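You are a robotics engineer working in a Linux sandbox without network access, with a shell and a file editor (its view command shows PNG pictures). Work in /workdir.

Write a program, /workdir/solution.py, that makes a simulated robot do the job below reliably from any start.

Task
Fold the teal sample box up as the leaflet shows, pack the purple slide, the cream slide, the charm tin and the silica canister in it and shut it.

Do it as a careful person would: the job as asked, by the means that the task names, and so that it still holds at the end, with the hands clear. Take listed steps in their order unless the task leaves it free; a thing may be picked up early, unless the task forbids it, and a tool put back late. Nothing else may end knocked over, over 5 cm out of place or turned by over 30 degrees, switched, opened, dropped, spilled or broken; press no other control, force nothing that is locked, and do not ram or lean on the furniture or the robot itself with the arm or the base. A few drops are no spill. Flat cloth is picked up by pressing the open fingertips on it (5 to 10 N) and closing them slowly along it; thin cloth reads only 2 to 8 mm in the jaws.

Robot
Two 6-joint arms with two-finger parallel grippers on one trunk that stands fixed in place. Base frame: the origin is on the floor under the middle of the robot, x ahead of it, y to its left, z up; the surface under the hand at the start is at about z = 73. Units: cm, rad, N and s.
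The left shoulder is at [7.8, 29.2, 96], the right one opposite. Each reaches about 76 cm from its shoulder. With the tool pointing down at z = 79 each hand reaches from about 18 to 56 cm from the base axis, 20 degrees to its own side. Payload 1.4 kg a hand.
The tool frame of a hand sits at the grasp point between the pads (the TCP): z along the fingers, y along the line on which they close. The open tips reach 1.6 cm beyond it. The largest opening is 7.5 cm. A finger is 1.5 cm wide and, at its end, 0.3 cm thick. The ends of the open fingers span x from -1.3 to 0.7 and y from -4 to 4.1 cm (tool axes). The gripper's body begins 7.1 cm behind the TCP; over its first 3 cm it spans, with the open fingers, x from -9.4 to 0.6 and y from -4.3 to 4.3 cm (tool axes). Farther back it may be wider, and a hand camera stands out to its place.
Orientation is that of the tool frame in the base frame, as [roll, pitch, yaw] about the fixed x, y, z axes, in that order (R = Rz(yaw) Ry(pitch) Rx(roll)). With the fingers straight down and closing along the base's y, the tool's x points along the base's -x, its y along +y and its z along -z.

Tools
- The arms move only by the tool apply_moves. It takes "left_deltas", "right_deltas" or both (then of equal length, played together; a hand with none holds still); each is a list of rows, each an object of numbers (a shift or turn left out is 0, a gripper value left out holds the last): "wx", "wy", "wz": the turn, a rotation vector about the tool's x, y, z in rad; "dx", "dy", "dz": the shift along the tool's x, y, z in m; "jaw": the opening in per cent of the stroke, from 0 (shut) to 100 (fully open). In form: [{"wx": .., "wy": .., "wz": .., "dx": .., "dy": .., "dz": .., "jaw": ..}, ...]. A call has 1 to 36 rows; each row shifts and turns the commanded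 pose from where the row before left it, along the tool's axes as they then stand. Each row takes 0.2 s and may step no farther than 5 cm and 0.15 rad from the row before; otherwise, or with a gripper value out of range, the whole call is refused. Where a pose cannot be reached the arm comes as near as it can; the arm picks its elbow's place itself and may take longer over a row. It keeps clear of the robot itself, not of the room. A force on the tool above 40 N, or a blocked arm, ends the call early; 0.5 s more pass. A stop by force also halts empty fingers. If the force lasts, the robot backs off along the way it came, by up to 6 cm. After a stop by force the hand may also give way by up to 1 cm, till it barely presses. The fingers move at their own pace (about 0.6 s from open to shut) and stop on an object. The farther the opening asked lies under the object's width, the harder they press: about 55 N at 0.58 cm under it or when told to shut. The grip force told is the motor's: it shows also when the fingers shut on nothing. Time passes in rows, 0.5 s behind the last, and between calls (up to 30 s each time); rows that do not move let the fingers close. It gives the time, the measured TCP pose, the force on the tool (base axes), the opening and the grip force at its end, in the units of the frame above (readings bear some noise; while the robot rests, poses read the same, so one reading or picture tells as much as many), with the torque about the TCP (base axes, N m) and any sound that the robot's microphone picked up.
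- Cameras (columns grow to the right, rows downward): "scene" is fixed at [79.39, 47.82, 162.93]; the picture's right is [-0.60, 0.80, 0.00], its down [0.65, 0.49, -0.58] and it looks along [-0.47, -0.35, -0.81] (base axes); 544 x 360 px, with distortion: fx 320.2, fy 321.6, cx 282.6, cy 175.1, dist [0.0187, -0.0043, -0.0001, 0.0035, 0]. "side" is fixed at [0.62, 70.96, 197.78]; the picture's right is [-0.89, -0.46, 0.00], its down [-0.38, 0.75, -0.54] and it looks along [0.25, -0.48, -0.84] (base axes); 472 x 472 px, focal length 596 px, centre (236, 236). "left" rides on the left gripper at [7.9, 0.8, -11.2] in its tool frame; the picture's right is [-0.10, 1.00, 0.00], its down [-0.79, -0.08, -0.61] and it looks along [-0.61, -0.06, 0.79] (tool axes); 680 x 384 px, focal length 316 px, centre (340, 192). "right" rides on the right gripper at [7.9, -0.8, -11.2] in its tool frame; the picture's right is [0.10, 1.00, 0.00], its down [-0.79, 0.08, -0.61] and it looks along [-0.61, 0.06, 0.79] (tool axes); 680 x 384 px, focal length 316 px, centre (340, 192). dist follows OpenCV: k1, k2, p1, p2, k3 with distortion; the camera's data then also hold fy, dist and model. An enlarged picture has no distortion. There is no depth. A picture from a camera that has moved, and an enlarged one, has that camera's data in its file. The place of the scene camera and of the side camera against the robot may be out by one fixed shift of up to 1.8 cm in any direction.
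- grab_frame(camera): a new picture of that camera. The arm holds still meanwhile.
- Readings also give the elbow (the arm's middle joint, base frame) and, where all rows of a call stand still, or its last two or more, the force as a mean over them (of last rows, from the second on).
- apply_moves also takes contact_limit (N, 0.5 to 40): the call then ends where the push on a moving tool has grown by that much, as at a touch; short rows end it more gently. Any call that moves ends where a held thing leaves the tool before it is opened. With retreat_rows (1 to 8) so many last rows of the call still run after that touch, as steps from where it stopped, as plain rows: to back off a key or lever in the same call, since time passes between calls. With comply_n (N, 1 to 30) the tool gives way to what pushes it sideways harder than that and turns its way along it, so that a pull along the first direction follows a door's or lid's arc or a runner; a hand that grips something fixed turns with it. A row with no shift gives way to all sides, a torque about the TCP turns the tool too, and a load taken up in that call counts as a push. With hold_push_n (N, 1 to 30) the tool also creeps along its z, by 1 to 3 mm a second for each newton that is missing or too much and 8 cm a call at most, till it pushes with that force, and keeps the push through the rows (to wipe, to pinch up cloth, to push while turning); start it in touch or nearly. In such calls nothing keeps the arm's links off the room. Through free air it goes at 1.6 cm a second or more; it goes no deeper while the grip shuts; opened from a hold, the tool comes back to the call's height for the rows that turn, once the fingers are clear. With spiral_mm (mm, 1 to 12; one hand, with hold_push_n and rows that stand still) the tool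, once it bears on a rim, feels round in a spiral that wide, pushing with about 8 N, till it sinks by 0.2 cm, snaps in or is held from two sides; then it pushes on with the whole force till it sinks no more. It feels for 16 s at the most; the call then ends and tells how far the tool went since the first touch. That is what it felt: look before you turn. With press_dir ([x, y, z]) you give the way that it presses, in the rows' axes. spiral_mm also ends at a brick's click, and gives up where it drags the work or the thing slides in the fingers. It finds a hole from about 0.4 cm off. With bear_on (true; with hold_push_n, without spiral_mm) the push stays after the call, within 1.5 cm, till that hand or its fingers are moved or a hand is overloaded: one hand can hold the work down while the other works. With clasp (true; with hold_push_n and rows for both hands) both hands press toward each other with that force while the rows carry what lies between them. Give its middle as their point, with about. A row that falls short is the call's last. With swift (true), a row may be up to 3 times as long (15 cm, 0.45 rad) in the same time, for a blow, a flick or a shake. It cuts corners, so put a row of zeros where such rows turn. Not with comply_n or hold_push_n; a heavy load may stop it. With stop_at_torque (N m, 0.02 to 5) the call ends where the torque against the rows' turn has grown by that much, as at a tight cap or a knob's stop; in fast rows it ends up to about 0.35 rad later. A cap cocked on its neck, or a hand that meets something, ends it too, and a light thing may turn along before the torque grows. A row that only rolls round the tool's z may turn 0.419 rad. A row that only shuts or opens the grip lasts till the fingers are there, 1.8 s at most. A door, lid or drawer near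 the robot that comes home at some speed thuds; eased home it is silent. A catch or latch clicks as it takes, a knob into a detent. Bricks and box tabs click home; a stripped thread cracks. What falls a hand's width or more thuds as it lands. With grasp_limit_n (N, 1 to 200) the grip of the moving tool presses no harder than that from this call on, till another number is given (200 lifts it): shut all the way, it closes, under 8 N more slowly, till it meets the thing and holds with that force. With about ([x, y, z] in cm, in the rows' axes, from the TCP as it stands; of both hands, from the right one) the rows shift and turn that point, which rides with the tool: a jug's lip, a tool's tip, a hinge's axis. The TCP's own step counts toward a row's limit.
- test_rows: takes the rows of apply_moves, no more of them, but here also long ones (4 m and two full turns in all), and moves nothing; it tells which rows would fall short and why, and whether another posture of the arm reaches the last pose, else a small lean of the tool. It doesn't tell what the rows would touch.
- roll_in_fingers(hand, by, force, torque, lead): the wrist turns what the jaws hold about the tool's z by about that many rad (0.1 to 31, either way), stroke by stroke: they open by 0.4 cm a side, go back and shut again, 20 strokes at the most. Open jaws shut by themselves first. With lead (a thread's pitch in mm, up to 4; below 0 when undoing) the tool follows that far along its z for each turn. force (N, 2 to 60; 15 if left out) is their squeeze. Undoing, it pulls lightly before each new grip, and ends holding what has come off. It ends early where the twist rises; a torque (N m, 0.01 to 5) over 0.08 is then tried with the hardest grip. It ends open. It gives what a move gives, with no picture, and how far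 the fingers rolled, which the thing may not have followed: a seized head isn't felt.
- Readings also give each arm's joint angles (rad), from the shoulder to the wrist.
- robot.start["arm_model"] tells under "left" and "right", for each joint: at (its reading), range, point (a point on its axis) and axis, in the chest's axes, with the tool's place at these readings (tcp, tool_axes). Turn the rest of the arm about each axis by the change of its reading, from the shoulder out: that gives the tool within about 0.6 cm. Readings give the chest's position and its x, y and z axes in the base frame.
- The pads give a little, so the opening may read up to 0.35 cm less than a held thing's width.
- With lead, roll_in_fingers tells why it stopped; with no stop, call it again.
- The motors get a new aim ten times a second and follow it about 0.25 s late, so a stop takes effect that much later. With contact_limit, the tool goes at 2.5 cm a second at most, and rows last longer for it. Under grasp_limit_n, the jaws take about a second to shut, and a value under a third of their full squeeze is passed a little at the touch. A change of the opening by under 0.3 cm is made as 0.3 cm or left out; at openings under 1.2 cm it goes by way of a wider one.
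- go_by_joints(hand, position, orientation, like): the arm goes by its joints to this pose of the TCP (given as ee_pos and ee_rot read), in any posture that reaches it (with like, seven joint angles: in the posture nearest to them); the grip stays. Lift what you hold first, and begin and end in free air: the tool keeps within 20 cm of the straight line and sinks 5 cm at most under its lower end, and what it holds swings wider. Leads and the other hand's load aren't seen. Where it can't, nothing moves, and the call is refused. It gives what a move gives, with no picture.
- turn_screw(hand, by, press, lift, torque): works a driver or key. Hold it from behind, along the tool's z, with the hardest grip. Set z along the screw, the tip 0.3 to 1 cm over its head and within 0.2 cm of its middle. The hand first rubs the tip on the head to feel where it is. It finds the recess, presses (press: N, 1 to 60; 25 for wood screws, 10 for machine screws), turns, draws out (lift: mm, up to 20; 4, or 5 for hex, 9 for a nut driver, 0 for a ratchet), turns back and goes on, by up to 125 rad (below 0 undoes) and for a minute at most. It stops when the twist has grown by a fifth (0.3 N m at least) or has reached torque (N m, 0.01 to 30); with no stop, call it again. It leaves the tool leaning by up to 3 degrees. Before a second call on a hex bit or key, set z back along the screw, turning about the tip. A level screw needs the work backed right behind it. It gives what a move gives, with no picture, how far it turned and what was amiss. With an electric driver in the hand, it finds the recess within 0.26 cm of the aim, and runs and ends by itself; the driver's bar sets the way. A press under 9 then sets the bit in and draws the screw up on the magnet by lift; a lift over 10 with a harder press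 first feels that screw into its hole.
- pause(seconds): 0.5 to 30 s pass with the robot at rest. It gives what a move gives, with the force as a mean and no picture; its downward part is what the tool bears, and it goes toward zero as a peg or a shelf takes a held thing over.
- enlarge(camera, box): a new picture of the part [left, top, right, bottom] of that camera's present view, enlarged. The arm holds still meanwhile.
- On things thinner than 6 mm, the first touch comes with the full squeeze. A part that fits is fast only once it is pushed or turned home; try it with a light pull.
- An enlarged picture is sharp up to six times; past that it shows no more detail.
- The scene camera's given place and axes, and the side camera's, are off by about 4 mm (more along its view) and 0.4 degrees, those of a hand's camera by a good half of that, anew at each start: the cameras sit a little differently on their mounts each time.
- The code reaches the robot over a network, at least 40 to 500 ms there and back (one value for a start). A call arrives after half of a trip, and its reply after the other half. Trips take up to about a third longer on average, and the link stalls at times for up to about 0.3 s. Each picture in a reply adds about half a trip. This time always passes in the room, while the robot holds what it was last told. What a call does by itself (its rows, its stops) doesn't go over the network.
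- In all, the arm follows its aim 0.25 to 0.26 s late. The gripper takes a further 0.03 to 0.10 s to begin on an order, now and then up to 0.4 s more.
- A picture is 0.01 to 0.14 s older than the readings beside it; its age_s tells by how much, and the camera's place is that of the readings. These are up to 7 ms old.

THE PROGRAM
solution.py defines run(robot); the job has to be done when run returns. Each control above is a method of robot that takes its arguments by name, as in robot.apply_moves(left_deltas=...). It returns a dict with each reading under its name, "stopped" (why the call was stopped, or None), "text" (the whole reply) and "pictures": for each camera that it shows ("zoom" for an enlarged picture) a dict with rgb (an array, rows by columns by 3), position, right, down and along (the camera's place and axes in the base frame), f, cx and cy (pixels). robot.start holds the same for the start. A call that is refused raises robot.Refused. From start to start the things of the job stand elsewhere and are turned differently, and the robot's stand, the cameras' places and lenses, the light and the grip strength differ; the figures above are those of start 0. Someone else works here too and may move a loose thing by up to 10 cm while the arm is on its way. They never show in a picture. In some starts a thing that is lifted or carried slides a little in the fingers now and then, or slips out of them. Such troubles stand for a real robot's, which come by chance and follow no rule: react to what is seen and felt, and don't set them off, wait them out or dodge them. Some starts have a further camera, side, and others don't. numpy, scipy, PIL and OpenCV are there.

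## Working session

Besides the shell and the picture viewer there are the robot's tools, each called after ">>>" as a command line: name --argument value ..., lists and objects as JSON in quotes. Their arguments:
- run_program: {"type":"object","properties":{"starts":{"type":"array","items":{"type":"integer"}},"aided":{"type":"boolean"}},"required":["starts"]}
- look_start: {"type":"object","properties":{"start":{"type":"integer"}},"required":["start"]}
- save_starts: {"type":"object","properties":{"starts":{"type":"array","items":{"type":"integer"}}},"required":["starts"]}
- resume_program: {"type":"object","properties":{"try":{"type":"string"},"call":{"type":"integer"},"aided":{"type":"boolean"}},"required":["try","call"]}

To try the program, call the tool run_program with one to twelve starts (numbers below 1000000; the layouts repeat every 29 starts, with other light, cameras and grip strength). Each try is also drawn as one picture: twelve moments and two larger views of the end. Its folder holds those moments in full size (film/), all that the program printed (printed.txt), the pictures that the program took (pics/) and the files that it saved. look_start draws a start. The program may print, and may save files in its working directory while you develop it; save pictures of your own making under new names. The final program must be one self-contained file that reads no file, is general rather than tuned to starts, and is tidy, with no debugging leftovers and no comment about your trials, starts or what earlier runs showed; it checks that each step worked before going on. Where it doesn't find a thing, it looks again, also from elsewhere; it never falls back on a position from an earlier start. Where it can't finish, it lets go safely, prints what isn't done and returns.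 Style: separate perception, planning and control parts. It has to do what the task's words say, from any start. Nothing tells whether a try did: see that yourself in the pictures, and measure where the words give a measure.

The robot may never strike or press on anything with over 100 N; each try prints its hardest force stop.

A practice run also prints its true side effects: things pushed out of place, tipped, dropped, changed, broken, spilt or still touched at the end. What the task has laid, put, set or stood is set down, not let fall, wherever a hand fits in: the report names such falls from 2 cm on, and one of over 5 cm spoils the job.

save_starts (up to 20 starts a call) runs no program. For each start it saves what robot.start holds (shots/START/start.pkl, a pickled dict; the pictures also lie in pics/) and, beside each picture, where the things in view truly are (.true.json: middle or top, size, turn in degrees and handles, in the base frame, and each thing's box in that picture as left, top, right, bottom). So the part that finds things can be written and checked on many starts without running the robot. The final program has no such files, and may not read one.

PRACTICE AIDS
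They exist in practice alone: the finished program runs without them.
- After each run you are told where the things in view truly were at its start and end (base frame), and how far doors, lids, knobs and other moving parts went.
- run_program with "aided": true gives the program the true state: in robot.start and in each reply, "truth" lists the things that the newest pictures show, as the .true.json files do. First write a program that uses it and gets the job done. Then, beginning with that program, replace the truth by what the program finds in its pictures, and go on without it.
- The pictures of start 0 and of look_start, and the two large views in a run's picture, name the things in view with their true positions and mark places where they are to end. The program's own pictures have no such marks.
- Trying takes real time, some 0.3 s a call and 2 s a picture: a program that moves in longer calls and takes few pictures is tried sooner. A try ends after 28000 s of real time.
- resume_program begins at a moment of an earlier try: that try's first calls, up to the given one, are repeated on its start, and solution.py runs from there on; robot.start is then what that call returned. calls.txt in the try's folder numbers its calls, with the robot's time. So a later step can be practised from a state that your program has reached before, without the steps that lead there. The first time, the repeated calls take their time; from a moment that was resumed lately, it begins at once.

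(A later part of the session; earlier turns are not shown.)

```bash
cd /workdir && sed -n 400,813p src/c_planning.py
```

```text
            return touching(box.folded({name: angle, side: np.interp(angle, (90, 170), (84, 64))}), name, R, spot, rest, **more)

        def on_side(angle, **more):
            return touching(box.folded({side: angle, name: rest}), side, R, (sx * 14.8, sy * 4.5), 80, **more)

        rest = rest_angle(end)
        ready = on_ear(first - 12, first, off=1.3)
        aims = [raised(ready, 6), ready]
        aims += [on_ear(angle, first, pace=0.7, feel=angle > 60) for angle in np.linspace(first, end, 9)]
        aims += [on_ear(end, first, feel=True, wait=2)]
        aims += [on_ear(angle, rest) for angle in np.linspace(end, rest - 25, 5)[1:]]
        ready = on_side(66, off=0.7)
        aims += [raised(aims[-1], 4.5), raised(ready, 3.2), ready, on_side(100, pace=0.7, wait=1), on_side(72, off=0.5, pace=0.5)]
        aims += [raised(aims[-1], 4)]
        contact = moved(inverse(aims[3].box.frames[name]) @ aims[3].pose, aims[3].at)
        tipping = (abs(contact[0]) - HALF_LENGTH) / (abs(contact[1]) - 7.33)
        yield Stroke(hand, aims, (side, *children(side)), merit=-2 * max(0, tipping - 0.4) - abs(facing - 75) / 200 - abs(overhang + 5) / 150)


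def righting_strokes(box, side):
    """Stands a side wall up that leans outward."""
    point, axis, out, up = box.fold_axes(side)
    for hand, along, tilt, lean, flip in itertools.product(HANDS, (-3, 0, 3), (20, 10, 0), (-25, 0, 25), (1, -1)):
        R = rotation(axis, -tilt) @ leaning(up, out, axis, lean, flip)

        def aim(angle, **more):
            return touching(box.folded({side: angle}), side, R, (np.sign(PANELS[side].hinge[0]) * 14.8, along), 80, **more)

        ready = aim(box.angles[side] - 5, off=1)
        aims = [raised(ready, 4), ready, aim(90, pace=0.7), aim(101, pace=0.7, wait=1), aim(75, off=0.5, pace=0.5)]
        yield Stroke(hand, aims + [raised(aims[-1], 4)], (side, *children(side)),
                     merit=tilt / 100 - abs(lean) / 200)


FRONT = ("front", "top", "inner")


def rolling_strokes(box):
    """Raises the front wall, rolls the inner wall over the ears and pinches both till the tabs are home.

    A wall that has sprung back from this is raised by the trailing finger alone.
    """
    point, axis, out, up = box.fold_axes("front")
    first = np.array([box.angles[name] for name in FRONT])
    free_edge, inset = -14.225 - panel_width("inner"), 1.5
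    for hand, along, lean, flip in itertools.product(HANDS, (-1, 0, 1), (-15, 0, 15), (1, -1)):
        upright = leaning(up, out, axis, lean, flip)
        leading = -np.sign(upright[:, 1] @ out)

        def bending(angles, tilt, push=0.0, pull=0.0, opening=None, aside=np.zeros(3), **more):
            """The leading finger meets the inner wall near its free edge; the other backs the front wall."""
            shape = box.folded(dict(zip(FRONT, angles)))
            R, slope = rotation(axis, -tilt) @ upright, sum(angles)
            target = shape.point(-along, free_edge + inset, 0, "inner")
            if slope < 108 - tilt:
                edge = shape.point(-along, free_edge + 0.2, 0, "inner")
                down = -up * cos(tilt - 18) - out * sin(tilt - 18)
                target = edge + down * min(inset, (edge[2] - TABLE - 0.3) / cos(tilt - 18))
            if opening is None:
                opening = (shape.point(0, -13, 0, "front") - target) @ out / cos(tilt)
            at = np.array([lowest_corner(R), leading * (opening / 2 + 0.3 * (slope < 180 - tilt)), FINGER_TIP])
            force = push * shape.direction(EZ, "inner") * (1 if slope < 185 else EZ) - pull * out
            return Aim(tool_pose(target + aside, R, at), opening, shape, force, at, **more)

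        def astride(angles, tilt, opening, height, press=0.0, push=0.0, off=0.0, pace=0.6, **more):
            """The trailing fingertip meets the front wall at this height; the leading one is beyond the fold."""
            shape, R = box.folded(dict(zip(FRONT, angles))), rotation(axis, -tilt) @ upright
            at = np.array([lowest_corner(R), -leading * opening / 2, FINGER_TIP])
            target = shape.point(-along, -HALF_WIDTH - CARD / 2 - height, -off, "front")
            force = push * shape.direction(EZ, "front") - press * up
            return Aim(tool_pose(target, R, at), opening, shape, force, at * (1, press == 0, 1), pace, **more)

        shut = (90, 90, 90)
        if first[1:].sum() < 55:
            ready = bending(first, 42, opening=0, aside=2 * out)
            aims = [raised(ready, 4), ready]
            aims += [bending((front, first[1] + 6 * share, first[2] + 6 * share), 42, 1.2 * share, opening=0)
                     for front, share in zip(np.linspace(first[0], 93, 5), np.linspace(0, 1, 5))]
            aims += [bending((93, 22, 12), 35, 2.5, 0.5, 0), bending((93, 38, 13), 28, 2.5, 0.5, 2),
                     bending((93, 54, 13), 20, 2.6, 0.7, 5), bending((93, 70, 13), 14, 2.8, 1, 6.2)]
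            aims += [bending((91, 80, inner), tilt, 5, 1.5, pace=0.6, feel=True) for inner, tilt in ((18, 10), (30, 6), (45, 3))]
            aims += [astride(shut, 0, 3.9, 1.5, 7)]
        else:
            ready = astride(first, 50, 7.2, 4.7, off=1)
            aims = [replace(ready, pose=shifted(ready.pose, -5 * ready.pose[:3, 2])), ready]
            aims += [astride((front, *first[1:]), tilt, 7.2, 4.7, push=push)
                     for front, tilt, push in np.linspace((first[0], 50, 0), (91, 41, 2.5), 5)]
            aims += [astride((91, *first[1:]), 41, opening, 4.7, push=2.5) for opening in np.linspace(6.4, 2.7, 6)]
            aims += [astride(shut, 30, 2.1, 4.6, 8), astride(shut, 18, 1.8, 4, 11, wait=1), astride(shut, 8, 1.8, 3, 11, wait=1),
                     astride(shut, 0, 2.6, 1.5, 9)]
        aims += [astride(shut, 0, 3.6, 0, 9, wait=1), astride(shut, 0, 3.6, 0.3, wait=1)]
        aims += [astride(shut, 0, opening, 0.3, wait=wait) for opening, wait in ((2.8, 0), (2, 0), (1.3, 1), (0.7, 5), (1.6, 3))]
        yield Stroke(hand, aims + wiping_aims(aims[-1].box, upright, -along), (*FRONT, "base"),
                     merit=-abs(lean) / 100 - abs(along) / 30)


def wiping_aims(box, R, along):
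    """Pinches the rolled front wall and wipes it down, so that its tabs find their slots in the floor.

    The pinch has to line the tabs up with their slots, but a hard one would lock the wall on the ears.
    """
    def aim(height, opening, press=0, **more):
        return Aim(tool_pose(box.point(along, -7.3, height), R, TIP), opening, box, -press * EZ, TIP, **more)

    aims = []
    for pinch in (0.8, 0.68):
        aims += [aim(2, 1.6, wait=3), aim(2, pinch, wait=6)]
        aims += [aim(1.9, pinch, press, wait=2, pace=0.5) for press in (10, 16, 21, 25)]
        aims += [aim(1, pinch, 2, wait=1), aim(1, 1.6, wait=3)]
    return aims + [aim(1, 2.8, wait=1), aim(11, 2.8)]


def seating_strokes(box, along):
    point, axis, out, up = box.fold_axes("front")
    for hand, lean, flip in itertools.product(HANDS, (-15, 0, 15), (1, -1)):
        aims = wiping_aims(box, leaning(up, out, axis, lean, flip), along)
        astride = replace(aims[0], opening=3.2, wait=1)
        yield Stroke(hand, [raised(astride, 9), astride, *aims], (*FRONT, "base"), merit=-abs(lean) / 25)


def pressing_strokes(box, y, first, press, touches):
    """Presses what stands `first` high at this y down to the rim."""
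    for hand, bearing, lean, flip in itertools.product(HANDS, (90, 270), (0, 15), (1, -1)):
        across = box.direction(toward(bearing))
        R = tool_axes(across * sin(lean) - EZ * cos(lean), flip * across)
        tip = TIP + EX * lowest_corner(R) * (lean > 0)

        def aim(height, press=0, **more):
            return Aim(tool_pose(box.point(0, y, height), R, tip), 2, box, -press * EZ, tip, **more)

        aims = [aim(first + 5), aim(first + 0.8), aim(RIM + 0.1, press / 3, pace=0.5, wait=1),
                aim(RIM, press, pace=0.5, wait=3), aim(RIM + 0.4, pace=0.5, wait=1), aim(first + 2, pace=0.5), aim(first + 5)]
        yield Stroke(hand, aims, touches, merit=-lean / 60)


def holding_strokes(box, hand, spots, press=20):
    """Pins the box down with both fingertips."""
    for (x, y), bearing, lean, flip in itertools.product(spots, range(0, 360, 30), (15, 30), (1, -1)):
        R = tool_axes(-EZ * cos(lean) - toward(bearing) * sin(lean), flip * toward(bearing))
        tip = np.array([lowest_corner(R), 0, FINGER_TIP])

        def aim(height, press=0, **more):
            return Aim(tool_pose(box.point(x, y, CARD + height), R, tip), 6, box, -press * EZ, tip, **more)

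        yield Stroke(hand, [aim(8), aim(0.8, pace=2), aim(0, press / 3, pace=0.6), aim(0, press, wait=1)],
                     ("base", "front", "back", "lid"))


DRAG_SLACK = np.array([0.7, 0.5, 3])


def dragging_strokes(box, hand, spots, goal):
    """One hand's part in sliding the box to a goal: a fingertip presses on it and pulls along.

    It aims a little beyond, as the soft arms fall short.
    """
    places = places_between(place_of(box.place), goal)
    beyond = np.clip(places[-1] - places[0], -DRAG_SLACK, DRAG_SLACK)
    course = [box.at(place) for place in places_between(places[0], places[-1] + beyond)]
    for (x, y), bearing, lean, flip in itertools.product(spots, range(0, 360, 30), (10, 25), (1, -1)):
        R = tool_axes(-EZ * cos(lean) - toward(bearing) * sin(lean), flip * toward(bearing))
        tip, track = np.array([lowest_corner(R), 0, FINGER_TIP]), [shape.point(x, y, CARD) for shape in course]
        way = track[-1] - track[0]
        pull = 0.4 * way / max(np.linalg.norm(way), 2)

        def aim(i, height=0.0, push=np.zeros(3), **more):
            return Aim(tool_pose(track[i] + height * EZ, R, tip), 0, course[i], push, tip, **more)

        aims = [aim(0, 7), aim(0, 0.8, pace=2), aim(0, 0, -10 * EZ, pace=0.7, wait=1)]
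        aims += [aim(i, 0, 10 * (pull - EZ)) for i in range(1, len(course))]
        aims += [aim(-1, 0, 6 * (pull - EZ), wait=2), aim(-1, 0, -2 * EZ, wait=2), aim(-1, 1.5, pace=0.6), aim(-1, 7, pace=2)]
        yield Stroke(hand, aims, ("base", *FRONT, "back", "lid"), merit=-abs(x) / 30)


def places_between(start, goal):
    return np.linspace(start, [*goal[:2], start[2] + wrapped(goal[2] - start[2])], 5)


LID = ("back", "lid", "flap", "wing+", "wing-")


def on_lid(box, R, along, back, lid, **more):
    """The aim at which the shut fingers hold the lid at these angles.

    A lid that is bent already is met at its hinge till the back wall stands, or its wings would land on the ears.
    """
    spot = along, 15 if lid > 25 and back < 90 else np.interp(back + lid, (30, 80, 140), (25.2, 23, 19.5))
    return touching(box.folded({"back": back, "lid": lid}), "lid", R, spot, -20, **more)


def lid_pushes(box, R, along, *ends):
    """Aims that get behind the lid and push it upright and on to these angles; R has the fingers upright."""
    def aim(back, lid, **more):
        tilt = np.interp(back + lid, (20, 120), (52, 44))
        return on_lid(box, rotation(box.crease("back")[1], -tilt) @ R, along, back, lid, **more)

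    first = box.angles["back"], box.angles["lid"]
    ready = aim(*first, off=2.5, pace=2)
    ready = replace(ready, push=np.zeros(3))
    behind = replace(ready, pose=shifted(ready.pose, 5 * box.direction(EY)))
    course = [*np.linspace(first, (89.5, max(first[1], 14)), 6), *((90, max(first[1], lid)) for lid in ends)]
    return [raised(behind, 11), behind, ready] + [aim(*angles, pace=1.3) for angles in course]


def raising_strokes(box):
    """Hoists the lid by its flap till the fingers can get behind it, then pushes the back wall upright."""
    point, axis, out, up = box.fold_axes("back")
    first = np.array([box.angles[name] for name in ("back", "lid", "flap")])
    for hand, along, lean, flip in itertools.product(HANDS, (-4, 0, 4), (-30, -15, 0, 15, 30), (1, -1)):
        upright = leaning(up, out, axis, lean, flip)

        def on_flap(angles, opening, lift=0.0, back=0.0, **more):
            shape = box.folded(dict(zip(("back", "lid", "flap"), angles)))
            R = rotation(axis, min(sum(angles), 90) - 90) @ upright
            return Aim(tool_pose(shape.point(along, 30.3 + back, CARD / 2, "flap"), R, TIP), opening, shape,
                       lift * shape.direction(EZ, "lid"), **more)

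        taken, top, rest = first + (0, 0, 12), np.array([60, 4, 32]), np.array([25, 2, first[2]])
        aims = [on_flap(taken, 3.2, back=8), on_flap(taken, 3.2, back=3, pace=2), on_flap(taken, 3.2),
                on_flap(taken, 0, wait=6, grip=10)]
        aims += [on_flap(angles, 0, 1, grip=10, pace=1.5) for angles in np.linspace(taken, top, 7)[1:]]
        aims += [on_flap(angles, 0, grip=10, pace=1.5) for angles in np.linspace(top, rest, 4)[1:]]
        aims += [on_flap(rest, 3.2, wait=3), on_flap(rest, 3.2, back=4.5, pace=2)]
        pushes = lid_pushes(aims[-1].box, upright, along, 18)
        aims += pushes + [replace(aim, push=aim.push / 2, pace=2) for aim in pushes[-3:2:-1]]
        aims += [replace(aims[-1], pose=shifted(aims[-1].pose, 4 * out), push=np.zeros(3))]
        yield Stroke(hand, aims + [raised(aims[-1], 8)], LID, merit=-abs(lean) / 100 - abs(along) / 30)


def shutting_strokes(box):
    """Pushes back wall and lid over from behind till the lid begins to come down."""
    point, axis, out, up = box.fold_axes("back")
    for hand, along, lean, flip in itertools.product(HANDS, (-4, 0, 4), (-30, -15, 0, 15, 30), (1, -1)):
        aims = lid_pushes(box, leaning(up, out, axis, lean, flip), along, 32, 45, 57)
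        yield Stroke(hand, aims, LID, merit=-abs(lean) / 100 - abs(along) / 30)


def before_box(box):
    """Orientations that lean out over the front wall with the camera toward the lid, and their merits."""
    for tilt, bearing in itertools.product((30, 38), (-30, -15, 0, 15, 30)):
        inward = rotation(EZ, bearing) @ box.direction(EY)
        yield tool_axes(inward * sin(tilt) - EZ * cos(tilt), inward), -abs(bearing) / 100 - (tilt - 30) / 50


def rim_holding_strokes(box, hand, press=12):
    """Pins the box down by the outer edge of its front wall, with the end of the shut fingers."""
    for along, (R, merit) in itertools.product((-4, 0, 4), before_box(box)):
        def aim(height, press=0, out=0, **more):
            at = TIP - 0.4 * EX
            return Aim(tool_pose(box.point(along, -HALF_WIDTH - out, RIM + height), R, at), 0, box, -press * EZ, at, **more)

        yield Stroke(hand, [aim(3, out=5), aim(1.2, pace=2), aim(0, press / 3, pace=0.6), aim(0, press, wait=1)],
                     (*FRONT, "base"), merit - abs(along) / 20)


def tucking_strokes(box, hand):
    """Straddles the lid's front corner: one finger bends the springy flap in, the other brings the lid down."""
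    point, axis, out, up = box.fold_axes("front")
    lid, flap = box.angles["lid"], box.angles["flap"]
    for along, lean, flip in itertools.product((-3, 0, 3), (-30, -15, 0, 15, 30), (1, -1)):
        upright = leaning(up, out, axis, lean, flip)

        def aim(lid, angle, press, share=1.0, free=0.0, **more):
            """The front fingertip slides up the flap as the lid sinks, so that it stays above the rim."""
            shape = box.folded({"back": 89, "lid": lid, "flap": angle})
            lever = np.interp(lid, (62, 80, 84), (3.8, 2.1, 1.0))
            opening = max(lever + 2, 5) + free
            outer = shape.point(along, 27.87 + lever, -free, "flap")
            x, y, z = moved(inverse(shape.frames["lid"]), outer)
            inner = shape.point(along, y - math.sqrt(opening ** 2 - z ** 2), 0, "lid")
            R = rotation(axis, -math.degrees(math.asin((inner - outer) @ up / opening))) @ upright
            at = np.array([lowest_corner(R), np.sign(R[:, 1] @ out) * opening / 2, FINGER_TIP])
            push = share * crease_moment("flap", angle, flap) / 3.8 * shape.direction(EZ, "flap") + press * shape.direction(EZ, "lid")
            return Aim(tool_pose(outer, R, at), opening, shape, push, at, pace=0.6, **more)

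        ready, held = aim(lid, flap, 0), (max(lid, 52), flap + 6)
        aims = [raised(ready, 5), raised(ready, 1.2), aim(*held, 0.3, wait=1)]
        aims += [aim(*angles, 0.3) for angles in np.linspace(held, (59, 106), 6)[1:]]
        aims += [aim(64, 105, 1), aim(70, 103, 2), aim(76, 101, 2.5), aim(81, 99, 3, wait=1), aim(82, 96, 3, 0.5),
                 aim(84, 92, 3, 0, wait=2), aim(84, 90, 3, 0, 2, wait=2)]
        yield Stroke(hand, aims + [raised(aims[-1], 1.5, pace=0.5), raised(aims[-1], 7)], (*LID, *FRONT),
                     -abs(lean) / 100 - abs(along) / 20)


def backing_aims(box, pushing, tucking):
    """For the hand that has pushed the lid: aims to go behind the back wall, and to back it against a tuck."""
    R, along = pushing.pose[:3, :3], moved(inverse(box.place), pushing.pose[:3, 3])[0]

    def behind(force, off=0.0, **more):
        aim = touching(box.folded({"back": 89}), "back", R, (along, HALF_WIDTH + 4.9), 80, off, **more)
        return replace(aim, push=force * box.direction(-EY))

    leaving = replace(on_lid(box, R, along, 90, 54, off=2), push=np.zeros(3))
    forces = [aim.push @ box.direction(EY) for aim in tucking]
    return ([leaving, raised(behind(0, 1.5), 3), behind(0, 1.5), behind(0.5, pace=0.6, wait=1)],
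            [behind(max(force, 0), 0.5 * (aim.box.angles["lid"] > 82.5)) for force, aim in zip(forces, tucking)])


# ======================================================================================================
# Planning: where the box and the samples go, and how a sample is carried
# ======================================================================================================

SAMPLE_GRIP = 20


def stations(box, table):
    """Where the box can be worked on, from near to far.

    There it lies square to the robot with its lid to one side, well on the table and clear of what stands on it.
    """
    yaw = 180 * round(place_of(box.place)[2] / 180)
    y = -7 * cos(yaw)
    edge = 41 - table.inset(np.array([41, y, TABLE]))
    places = np.array([(x, y, yaw) for x in np.arange(max(36, edge + 6), max(46.5, edge + 14.5))])
    standing = cKDTree(table.obstacles[:, :2])
    rooms = np.array([standing.query(box.at(place).cloud()[:, :2])[0].min() for place in places])
    return places[rooms >= min(1.5, rooms.max())]


def work_zone(box, places):
    """Gives how far a sample lies beyond what the blank sweeps on its way, and beyond what the hands need round it."""
    swept = np.vstack([box.at(place).cloud()[::4] for place in places_between(place_of(box.place), places.mean(0))])
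    before = lifted(list(itertools.product((-3, 0, 3), (-22, -25, -28))), 0)
    worked = np.vstack([np.vstack([box.at(place).cloud()[::4], moved(flat_pose(*place), before)]) for place in places[::3]])
    return lambda sample: min(sample.room(swept) - 1.5, sample.room(worked) - 4.5)


def resting_places(belief, sample, table, others, room):
    """Free places on the table at which a sample is easy to take up again, and their merits."""
    spots = table.free[(table.free[:, :2] % 3 == 0).all(1) & (table.free[:, 0] > 26)]
    reach = np.linalg.norm(spots[:, :2] - belief.arms[HANDS[int(sample.place[1] < 0)]].foot[:2], axis=1)
    travel = np.linalg.norm(spots[:, :2] - sample.place[:2], axis=1)
    places = []
    near = (reach < 58) & (travel > 3.5)
    for spot, merit in zip(spots[near], (-np.maximum(reach - 45, 0) / 12 - travel / 60)[near]):
        for yaw in range(0, 360, 30 if sample.is_slide else 360):
            there = sample.at((*spot[:2], yaw))
            apart = min(there.room(others) - 2.5, table.inset(there.spine()).min() - sample.radius - 2.5)
            if apart > 0:
                places.append((merit + comfort(apart, 3) / 2 + 2 * comfort(room(there), 2), there.place))
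    return sorted(places, key=lambda item: -item[0])[:60]


def slot_places(box, sample, others):
    """Free places in the box, as near to the sample's own as can be, and their merits."""
    near, places = -np.sign(box.direction(EX)[0]), []
    for dx, dy in sorted(itertools.product(range(-16, 6), range(-8, 9)), key=np.linalg.norm):
        spot = box.point(near * (sample.slot[0] + dx), sample.slot[1] + dy)
        for yaw in (90, 270) if sample.is_slide else (0,):
            there = sample.at((*spot[:2], place_of(box.place)[2] + yaw))
            if is_packed(box, there, 0.5) and there.room(others) > 0.4 - 0.5 * sample.is_slide:
                places.append(((3 - 2 * sample.is_slide) * comfort(there.room(others), 1.3) - math.hypot(dx, dy) / 2, there.place))
        if len(places) >= 8:
            break
    return places


def is_packed(box, sample, spare=0.0):
    """Whether a sample lies in the box, clear by so much of where wings and flap come down."""
    x, y, _ = moved(inverse(box.place), sample.spine()).T
    return min(10.1 - abs(x).max(), y.min() + 5.8, 7.6 - y.max()) > sample.radius + spare


def leaves_room(box, sample):
    """Whether a slide keeps to its own half of the box."""
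    return not sample.is_slide or abs(moved(inverse(box.place), sample.spine())[:, 1] - sample.slot[1]).max() < 1.8


def holds(sample, exact):
    """Where to take a sample: the lowest point of the fingertips, the line that they close on, and a merit.

    A slide that is taken askew may turn in the fingers, so that will not do where it has to be set down exactly.
    """
    if not sample.is_slide:
        return [((0, 0, height), bearing, -height / 2) for bearing in range(0, 180, 15) for height in (0.1, 0.9, 1.6)
                if height < sample.parts[0][:, 2].max() - 1]
    askew = [((0, y, 0.1), bearing, -1.8 - abs(bearing) / 30) for y in (-4.4, 4.0) for bearing in (-32, -16, 16, 32)]
    square = [((0, y, 0.1), 0, merit) for y, merit in ((-1.2, 0), (1.4, -0.1), (-2.8, -0.8), (-4.4, -1.8), (4.0, -1.8))]
    return square + ([] if exact else askew + [((x, 1.3, 1.8), 90, -2.3) for x in (1.5, -1.5)])


def grasping_strokes(box, sample, exact):
    frame = flat_pose(*sample.place)
    tilts = [0, *(way * tilt for tilt in (10, 20, 30, 36, *(() if exact else (42, 47, 51, 55))) for way in (1, -1))]
    for hand, (spot, bearing, merit), tilt, flip in itertools.product(HANDS, holds(sample, exact), tilts, (1, -1)):
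        closing = frame[:3, :3] @ toward(bearing)
        R = rotation(closing, tilt) @ tool_axes(-EZ, flip * np.cross(closing, EZ))
        pad, corner = np.array([-0.45, 0, FINGER_TIP - 0.8]), np.array([lowest_corner(R), 0, FINGER_TIP])
        T = tool_pose(moved(frame, spot) + EZ * (R @ (pad - corner))[2], R, pad)
        down = Aim(T, FULL_OPENING - 0.3, box, pace=0.35, wait=1, sink=0.5 * (spot[2] < 0.5))
        shut = replace(down, opening=0, grip=SAMPLE_GRIP, wait=8)
        aims = [raised(down, 7), raised(down, 1.5, pace=1.5), down, shut, raised(shut, 1.5, pace=0.5), raised(shut, 5, pace=1.5)]
        yield Stroke(hand, aims, ("base",), merit - abs(tilt) / 40)


def setting_strokes(box, sample, grasp, places, width):
    """Sets down what a grasp holds, as it stood, and lets go; the fingers open further as they rise between the walls."""
    held = grasp.aims[2]
    for (merit, place), turn in itertools.product(places, range(0, 360, 360 if sample.is_slide else 15)):
        T = flat_pose(*place + (0, 0, turn)) @ inverse(flat_pose(*sample.place)) @ held.pose
        down = Aim(T, 0, box, pace=0.4, wait=2, grip=SAMPLE_GRIP, sink=0.4)
        free = replace(down, opening=width + 1.1, sink=held.sink / 2, wait=4)
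        aims = [raised(down, 9), raised(down, 1.2, pace=1.2), down, free]
        aims += [raised(free, rise, opening=width + spare, pace=pace) for rise, spare, pace in ((0.9, 1.8, 0.3), (3, 2.3, 0.6), (9, 2.3, 1.5))]
        yield Stroke(grasp.hand, aims, ("base",), merit)


def best_carriages(belief, box, sample, grasps, places, obstacles):
    """Pairs of a grasp and a setting down, best first."""
    pairs = []
    for grasp in ranked(belief, grasps, obstacles, 24):
        settings = setting_strokes(box, sample, grasp, places, 2 * sample.radius - sample.is_slide * 0.7)
        pairs += [(grasp, setting) for setting in ranked(belief, settings, obstacles, 6)[:2]]
    return sorted(pairs, key=lambda pair: -pair[0].merit - pair[1].merit)
```

```bash
cd /workdir && cat dev/dbg.py dev/full.py; cat tmp/trace.py; cat tmp/seg.sh
```

```text
# ---------------------------------------------------------------- development only
import pickle, sys, time, os, traceback
np.set_printoptions(precision=2, suppress=True, linewidth=200)
TRUE_NAMES={'front':'front wall','top':'wall top','inner':'inner wall','back':'back wall','lid':'lid','flap':'lid flap','side+':'right side','side-':'left side','front ear+':'right front ear','front ear-':'left front ear','back ear+':'right back ear','back ear-':'left back ear','wing+':'right lid wing','wing-':'left lid wing'}
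def short(n): return ''.join(w[0] for w in n[:-1].split())+n[-1] if n[-1] in '+-' else n
def f1(v): return '['+' '.join(f'{x:.1f}' for x in v)+']'
def f2(v): return '['+' '.join(f'{x:.2f}' for x in v)+']'
MUTE=set(); LOUD=False; CHEAT=False
class Spy:
    """wraps the robot: counts calls, keeps the truth, logs"""
    def __init__(s,robot,n=0):
        s.r=robot; s.start=robot.start; s.n=n; s.truth={}; s.fresh=set(); s.log=open('log.txt','w'); s.see(robot.start); s.Refused=robot.Refused; s.views=[]; s.mute=MUTE
    def see(s,r):
        if r.get('truth'):
            t={t['name'].replace('teal sample box','').strip() or 'box':t for t in r['truth']}; s.truth.update(t); s.fresh=set(t)
    def __getattr__(s,name):
        def call(**kw):
            r=getattr(s.r,name)(**kw); s.n+=1; s.see(r)
            if name=='test_rows': s.log.write(f"{s.n} test {[ (k,v[:150]) for k,v in r.items() if 'short' in k]}\n")
            elif name!='grab_frame' and name!='enlarge':
                snd=[l for l in r['text'].split('\n') if 'sound' in l.lower() or 'heard' in l.lower() or 'click' in l.lower()]
                if 'out of reach' in r['text']: snd+=[re.sub(r'[\[\]]','',l)[:300] for l in r['text'].split('\n') if 'out of reach' in l]
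                s.log.write(f"{s.n} {name} {[k for k in kw]} {r['stopped']} {snd} {s.line()}\n")
                if LOUD and (snd or r['stopped']): print('   call',s.n,r['stopped'],snd)
                if LOUD and 'out of reach' in r['text']: print('   call',s.n,[l[:400] for l in r['text'].split('\n') if 'out of reach' in l])
            s.log.flush(); return r
        return call
    def angles(s): return {k:s.truth[v]['now'] for k,v in TRUE_NAMES.items() if v in s.truth}
    def place(s): b=s.truth['box']; return [b['centre'][0],b['centre'][1],b['yaw']]
    def line(s):
        if 'box' not in s.truth: return ''
        b=s.truth['box']
        return f1(s.place())+(f" t{b['tilt']}" if b['tilt'] else '')+' '+' '.join(f"{short(k)}={a:.0f}"+('' if TRUE_NAMES[k] in s.fresh else '?') for k,a in s.angles().items() if abs(a)>0.5 and k not in s.mute)
def cheat(belief,spy):
    belief.forget(belief.slots['place'],(.04,.04,.3),spy.place()); belief.expect(spy.angles(),0.5)
def drawn(view,box,k=1):
    im=cv2.resize(view.rgb,None,fx=k,fy=k,interpolation=cv2.INTER_CUBIC)
    for c in cv2.findContours(view.hidden,cv2.RETR_LIST,cv2.CHAIN_APPROX_SIMPLE)[0]: cv2.polylines(im,[c*k],True,(90,90,255),1)
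    for n,p in PANELS.items():
        X=moved(box.frames[n],lifted(p.outline,CARD/2))
        for a,b in zip(X,np.roll(X,-1,0)):
            if view.local(a)[2]>2 and view.local(b)[2]>2:
                cv2.line(im,*[tuple(int(t) for t in np.round(((view.pixels(q)+.5)*k-.5)*8)) for q in(a,b)],(255,255,0),1,cv2.LINE_AA,3)
    return im
def save_png(name,im): cv2.imwrite(name,im[...,::-1])
def dump_state(spy,belief,arms,name,extra=None):
    st=dict(spy.start); st['pictures']={h:{k:v for k,v in st['pictures'][h].items() if k!='rgb'} for h in HANDS}
    pickle.dump(dict(n=spy.n,start=st,mean=belief.mean,cov=belief.cov,last=belief.last_joints,cmd=arms.commands,told=arms.told_openings,grips=arms.grips,reading={k:v for k,v in arms.reading.items() if k!='pictures'},truth=spy.truth,extra=extra),open(f'ck_{name}.pkl','wb'))
    if name!=str(name) or name[0]!='c': spy.log.write(f'{spy.n} CK {name}\n')
def load_state(robot,path):
    d=pickle.load(open(path,'rb')); spy=Spy(robot,d['n']); spy.start=d['start']; spy.truth=d['truth']|spy.truth
    belief=Belief(d['start']); belief.mean,belief.cov,belief.last_joints=d['mean'],d['cov'],d['last']
    arms=Arms(spy,belief); arms.take(d['reading']); arms.commands,arms.told_openings,arms.grips=d['cmd'],d['told'],d['grips']
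    return spy,belief,arms,d['extra']
def desc(s,box=None):
    T=s.aims[min(2,len(s.aims)-1)].pose
    if box: T=inverse(box.place)@T
    return f"{s.hand} m={s.merit:.2f} p={f1(T[:3,3])} z={f2(T[:3,2])} x={f2(T[:3,0])}"
def old_shades(ck,b):
    import glob
    b=copy.deepcopy(b); V=[]
    for f in sorted(glob.glob(os.path.dirname(ck)+'/v0[0-2]*.vw')):
        cam,told,focal,centre,rgb,joints,openings,truth,fresh,mean,*pre=pickle.load(open(f,'rb'))
        v=View(cam,dict(rgb=rgb,f=focal,cx=centre[0]+.5,cy=centre[1]+.5,position=told[:3,3],right=told[:3,0],down=told[:3,1],along=told[:3,2]),joints,openings)
        b.mean=mean; b.last_joints=dict(joints); b.locate(v); hide_arms(v,b); V.append((cam,table_shade([v],b.box)))
    return {h:np.median([x for c,x in V if c==h] or [(.19,-.22,4.7)],0) for h in HANDS}
class DevJob(Job):
    def setup(s,robot,ck=None):
        if ck:
            s.spy,s.belief,s.arms,extra=load_state(robot,ck); s.view=s.table=None; s.samples={}; s.other_shapes=[]; s.tried=[]
            if extra:
                s.table=Table.__new__(Table); s.table.__dict__.update(extra['table'])
                s.samples={x.name:x.at(extra['samples'][x.name]) for x in SAMPLES if x.name in extra['samples']}
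                s.belief.cameras=extra['cameras']; s.arms.clicks=extra.get('clicks',0); s.table_shades=extra.get('shades') or old_shades(ck,s.belief)
        else:
            s.spy=Spy(robot); Job.__init__(s,s.spy)
        s.tally=[]; return s
    def note(s,*a): s.spy.log.write(f"{s.spy.n} ## "+' '.join(map(str,a))+'\n'); s.spy.log.flush()
    def repeat(s,what,done,move,expected,*watched,**kw):
        n=[0]
        def counted():
            n[0]+=1; s.note('TRY',what,watched,n[0]); s.ck(f'c{s.spy.n}_{getattr(s,"step",1)-1}')
            try: move()
            except Stopped as e: s.note('STOPPED',e); s.tally.append('!'+str(e)[:60]); raise
        try: Job.repeat(s,what,done,counted,expected,*watched,**kw)
        finally:
            if n[0]: s.tally.append((short(watched[0]) if watched else what.split()[1])+(f"={s.box.angles[watched[0]]:.0f}" if watched else '')+(f'x{n[0]}' if n[0]>1 else ''))
    def drag(s,goal): s.note('DRAG',f1(place_of(s.box.place)),f1(goal)); Job.drag(s,goal)
    def begin(s,stroke): s.note('BEGIN',desc(stroke,stroke.aims[0].box)); return Job.begin(s,stroke)
    def carry(s,sample,places,into_box):
        s.note('CARRY',sample.name,f1(sample.place),into_box); s.tally.append(sample.name[:4]+('>box' if into_box else '>table'))
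        try: Job.carry(s,sample,places,into_box)
        except Stopped as e: s.note('STOPPED',e); s.tally.append('!'+str(e)[:60]); raise
        except Unreachable as e: s.tally.append('(no way)'); raise
    def take_up(s,g,x):
        s.note('GRASP',desc(g)); r=Job.take_up(s,g,x); s.note('HELD',r,s.arms.openings[g.hand]); return r
    def sighted(s,views,sample):
        r=Job.sighted(s,views,sample); t=s.spy.truth.get(sample.name)
        s.note('SIGHT',sample.name,r and f1(r.place),t and f1([*t['centre'],t['yaw'],t['tilt']])); return r
    def items(s):
        B=inverse(flat_pose(*s.spy.place())) if 'box' in s.spy.truth else np.eye(4)
        return ' '.join(f"{x.name[:4]}{f1(moved(B,s.spy.truth[x.name]['centre']))}"+(f"t{s.spy.truth[x.name]['tilt']}" if s.spy.truth[x.name]['tilt'] else '') for x in SAMPLES if x.name in s.spy.truth)
    def play(s,a=0,b=99):
        for i,(name,step) in list(enumerate(s.steps()))[a:b]:
            t=time.time(); s.note('STEP',name); s.tally=[]; s.step=i
            try: step()
            except (Unfinished,Stopped) as e:
                print('FAIL',name,s.spy.n,e,*s.tally,s.spy.line()); s.withdraw(); return False
            except Exception: print('CRASH',name,s.spy.n,traceback.format_exc()[-900:]); return False
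            if s.tally or i==0: print(i,f'c{s.spy.n}',*s.tally,*([f1(place_of(s.table.frame))] if i==0 else []))
            s.ck(i)
        s.withdraw(); print('END',s.spy.line(),s.items()); return True
    def look(s,hand,*a,**k):
        pre=copy.deepcopy((s.belief.mean,s.belief.cov,s.belief.last_joints)); fit=Job.look(s,hand,*a,**k); v=s.view
        e=s.belief['place']-s.spy.place() if 'box' in s.spy.truth else np.zeros(3); e[2]=wrapped(e[2])
        t=s.spy.angles(); bad=' '.join(f"{short(n)}{s.box.angles[n]:.0f}/{t[n]:.0f}" for n in t if TRUE_NAMES[n] in s.spy.fresh and abs(t[n]-s.box.angles[n])>3)
        s.spy.log.write(f"{s.spy.n} LOOK {hand} {fit.share() if fit else -1:.2f} n{fit.fitting.sum() if fit else 0} err{f1(e)} {bad}\n")
        cv2.imwrite(f'v{s.spy.n:03d}_{hand}.jpg',drawn(v,s.box)[...,::-1])
        pickle.dump((v.camera,v.told,v.focal,v.centre,v.rgb,v.joints,v.openings,s.spy.truth,s.spy.fresh,s.belief.mean,pre),open(f'v{s.spy.n:03d}_{hand}.vw','wb'))
        if CHEAT:
            wrong={n:t[n] for n in t if TRUE_NAMES[n] in s.spy.fresh and abs(t[n]-s.box.angles[n])>max(4,2*s.belief.spread(n))}
            if wrong: s.belief.expect(wrong,1); s.tally.append('~'+','.join(short(n) for n in wrong)+f'@{s.spy.n}')
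        return fit
    def sync(s,tag=''):
        s.spy.grab_frame(camera='scene'); print(tag,s.spy.n,s.spy.line())
    def ck(s,name): dump_state(s.spy,s.belief,s.arms,name,dict(table=s.table.__dict__,samples={k:v.place for k,v in s.samples.items()},cameras=s.belief.cameras,clicks=s.arms.clicks,shades=s.table_shades) if s.table else None)
    def say(s,tag,h):
        M=inverse(s.box.place)@s.arms.tool(h); w=s.arms.openings[h]; r=s.arms.reading
        print(tag,*[f1(moved(M,(-.45,sg*w/2,1.6))) for sg in(1,-1)],'w',w,'F',np.round(s.box.place[:3,:3].T@r.get(h+'_mean force',r[h+'_ft_force']),0),s.spy.line())
def devjob(robot,ck=None): return DevJob.__new__(DevJob).setup(robot,ck)
_take=Arms.take
def _logged_take(s,r):
    _take(s,r)
    if hasattr(s,'commands') and isinstance(s.robot,Spy):
        s.robot.log.write('      '+' | '.join(f"{h[0]} gap {gap(s.commands[h],s.poses[h])[0]:.1f} {np.degrees(gap(s.commands[h],s.poses[h])[1]):.0f}d F{f1(r.get(h+'_mean force',r[h+'_ft_force']))} w{s.openings[h]}" for h in HANDS)+'\n')
Arms.take=_logged_take
def stepwise(j,hand,aims,tag=''):
    for i,a in enumerate(aims):
        try: j.arms.follow(hand,[a])
        except Stopped as e: print('STOP',i,e); j.say(f'{tag}{i}',hand); return False
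        j.say(f'{tag}{i} g{gap(j.arms.commands[hand],j.arms.poses[hand])[0]:.1f}',hand)
    return True
_trail=Arms.trailing
def _logged_trail(s,hand,aim):
    r=_trail(s,hand,aim); s.robot.log.write(f'      feel push {np.linalg.norm(aim.push):.1f} lag {r[0]:.2f} give {r[1]:.2f}\n'); return r
Arms.trailing=_logged_trail
def steps(j,st,aims,names):
    orig=j.arms.pass_through; k=[0]
    def pt(d):
        (hand,batch),=d.items()
        for a in batch:
            orig({hand:[a]}); t=j.spy.angles(); M=inverse(j.box.place)@j.arms.tool(hand); w=j.arms.openings[hand]
            print(k[0],*[round(a.box.angles[n]) for n in names[:3]],'|',*[round(t[n]) for n in names],f1((moved(M,a.at)-moved(inverse(j.box.place)@a.pose,a.at))),f'w{w:.1f} G{j.arms.reading[hand+"_grasp_force"]:.0f} P{np.linalg.norm(a.push):.1f} g{gap(j.arms.commands[hand],j.arms.poses[hand])[0]:.1f}'); k[0]+=1
    j.arms.pass_through=pt
    try: j.arms.follow(st.hand,aims)
    finally: del j.arms.pass_through
def offjob(ck):
    class R: start={}; Refused=Exception
    os.makedirs('/workdir/tmp/mock',exist_ok=True); ck=os.path.abspath(ck); here=os.getcwd(); os.chdir('/workdir/tmp/mock'); j=devjob(R(),ck); os.chdir(here); return j
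def why(j,strokes,n=6):
    out=[]
    for s in strokes:
        s.joints,m,strain=commanded_joints(j.belief,s.hand,s.aims)
        ms=j.belief.arms[s.hand].solve(np.array([a.pose for a in s.aims]))[1]
        cs=[clearance(replace(s,aims=[a]),j.obstacles) for a in s.aims] if m>0 else [-9]
        out.append((min(m,.05)+min(min(cs),.5)/100,f"{desc(s,j.box)} margin {m:.2f}@{ms.argmin()} strain {strain:.2f} clear {min(cs):.1f}@{np.argmin(cs)}"))
    for _,l in sorted(out,reverse=True)[:n]: print(l)
def midjob(robot,run,ck,vw,n):
    """resume in the middle of a step: table and samples from a checkpoint, belief from before a look, arms at rest"""
    j=devjob(robot,f'/workdir/runs/{run}/ck_{ck}.pkl'); v=pickle.load(open(f'/workdir/runs/{run}/{vw}.vw','rb'))
    j.belief.mean,j.belief.cov,j.belief.last_joints=v[-1]; j.spy.truth=v[7]|{}; j.spy.see(robot.start); j.spy.n=n
    j.arms.take(robot.start); j.arms.commands=dict(j.arms.poses); j.arms.told_openings=dict(j.arms.openings); j.arms.grips=dict.fromkeys(HANDS,0)
    return j
def measured(j,hand,tag=''):
    """fingertips in the box's frame as a picture shows them, with the joints free"""
    b=copy.deepcopy(j.belief); v=j.arms.view(hand); b.expect(j.spy.angles(),1); b.carry_play(hand,v.joints[hand]); b.loosen((hand,'play'),np.radians([1]*6))
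    b.locate(v); hide_arms(v,b); fit=max((b.fit(v,b.mean,(30,20,12,8,8,5,3)[k:]) for k in(0,2,3)),key=Fit.score); b.mean=fit.mean; b.locate(v)
    cv2.imwrite(f'm{j.spy.n:03d}.jpg',drawn(v,b.box)[...,::-1]); w=j.arms.openings[hand]
    def tips(bb):
        M=inverse(bb.box.place)@bb.arms[hand].tool(bb.actual(hand,v.joints[hand])); return ' '.join(f2(moved(M,(lowest_corner(M[:3,:3]),sg*w/2,1.6))) for sg in(1,-1))
    print(tag,j.spy.n,f'{fit.share():.2f}','seen',tips(b),'read',tips(j.belief),'w',w,flush=True)
def tab(j,h,tag=''):
    t=j.spy.angles(); a=np.cumsum([t[n] for n in FRONT]); L=np.array([5.925,.65,5.875]); M=inverse(j.box.place)@j.arms.tool(h); r=j.arms.reading
    print(tag,f"{t['front']} {t['top']} {t['inner']} in {-L@np.cos(np.radians(a)):.2f} h {.125+L@np.sin(np.radians(a)):.2f} t{j.spy.truth['box']['tilt']} tip{f1(moved(M,TIP))} w{j.arms.openings[h]} G{r[h+'_grasp_force']:.0f} F{r.get(h+'_mean force',r[h+'_ft_force'])[2]:.0f} c{j.arms.clicks}",'STOP' if r['stopped'] else '')
CKS=[]
def run(robot):
    st=robot.start
    if not CKS or st.get('time_s',1)==0: return devjob(robot).play()
    def off(p):
        r=pickle.load(open(p,'rb'))['reading']
        return sum(np.linalg.norm(np.subtract(r[h+'_ee_pos'],st[h+'_ee_pos'])) for h in HANDS)+abs(r['time_s']-st['time_s'])/50
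    p=min(CKS,key=off); devjob(robot,p).play(int(p.split('_')[-1][:-4])+1)
exec(open('/workdir/tmp/lib.py').read())
run,a=sys.argv[1],int(sys.argv[2]); last=None
for f in sorted(glob.glob(f'/workdir/runs/{run}/v*.vw')):
    n=int(f.split('/v')[-1][:3])
    if n<a: continue
    T,fr=pickle.load(open(f,'rb'))[7:9]; bx=T['box']; B=inverse(flat_pose(*bx['centre'][:2],bx['yaw']))
    l=f1([*bx['centre'][:2],bx['yaw']])+' '+' '.join(f"{s.name[:4]}{f1(moved(B,T[s.name]['centre']))}{int(wrapped(T[s.name]['yaw']-bx['yaw'])) if s.is_slide else ''}t{T[s.name]['tilt']}" for s in SAMPLES if s.name in fr and np.linalg.norm(moved(B,T[s.name]['centre'])[:2])<14)
    if l!=last: print(n,l)
    last=l
#!/bin/bash
# seg.sh RUN_startN FROM TO : compact log
awk -v a=$2 -v b=$3 '/^[0-9]+ /{c=$1} c>=a && c<=b' /workdir/runs/$1/log.txt | awk '/^[0-9]+ apply/{l=$0; getline n; print l " ||" n; next} /##|LOOK/{print}' | sed -E "s/apply_moves \[[^]]*\]//; s/None//; s/\?//g; s/\[\] //; s/  +/ /g; s/## //; s/ ?\((the readings|hand on).*one//; s/front=90 top=8.*be-=[0-9]*//; s/: the force on the tool passed its limit at//; ${4:-}" | cut -c1-${W:-190}
```

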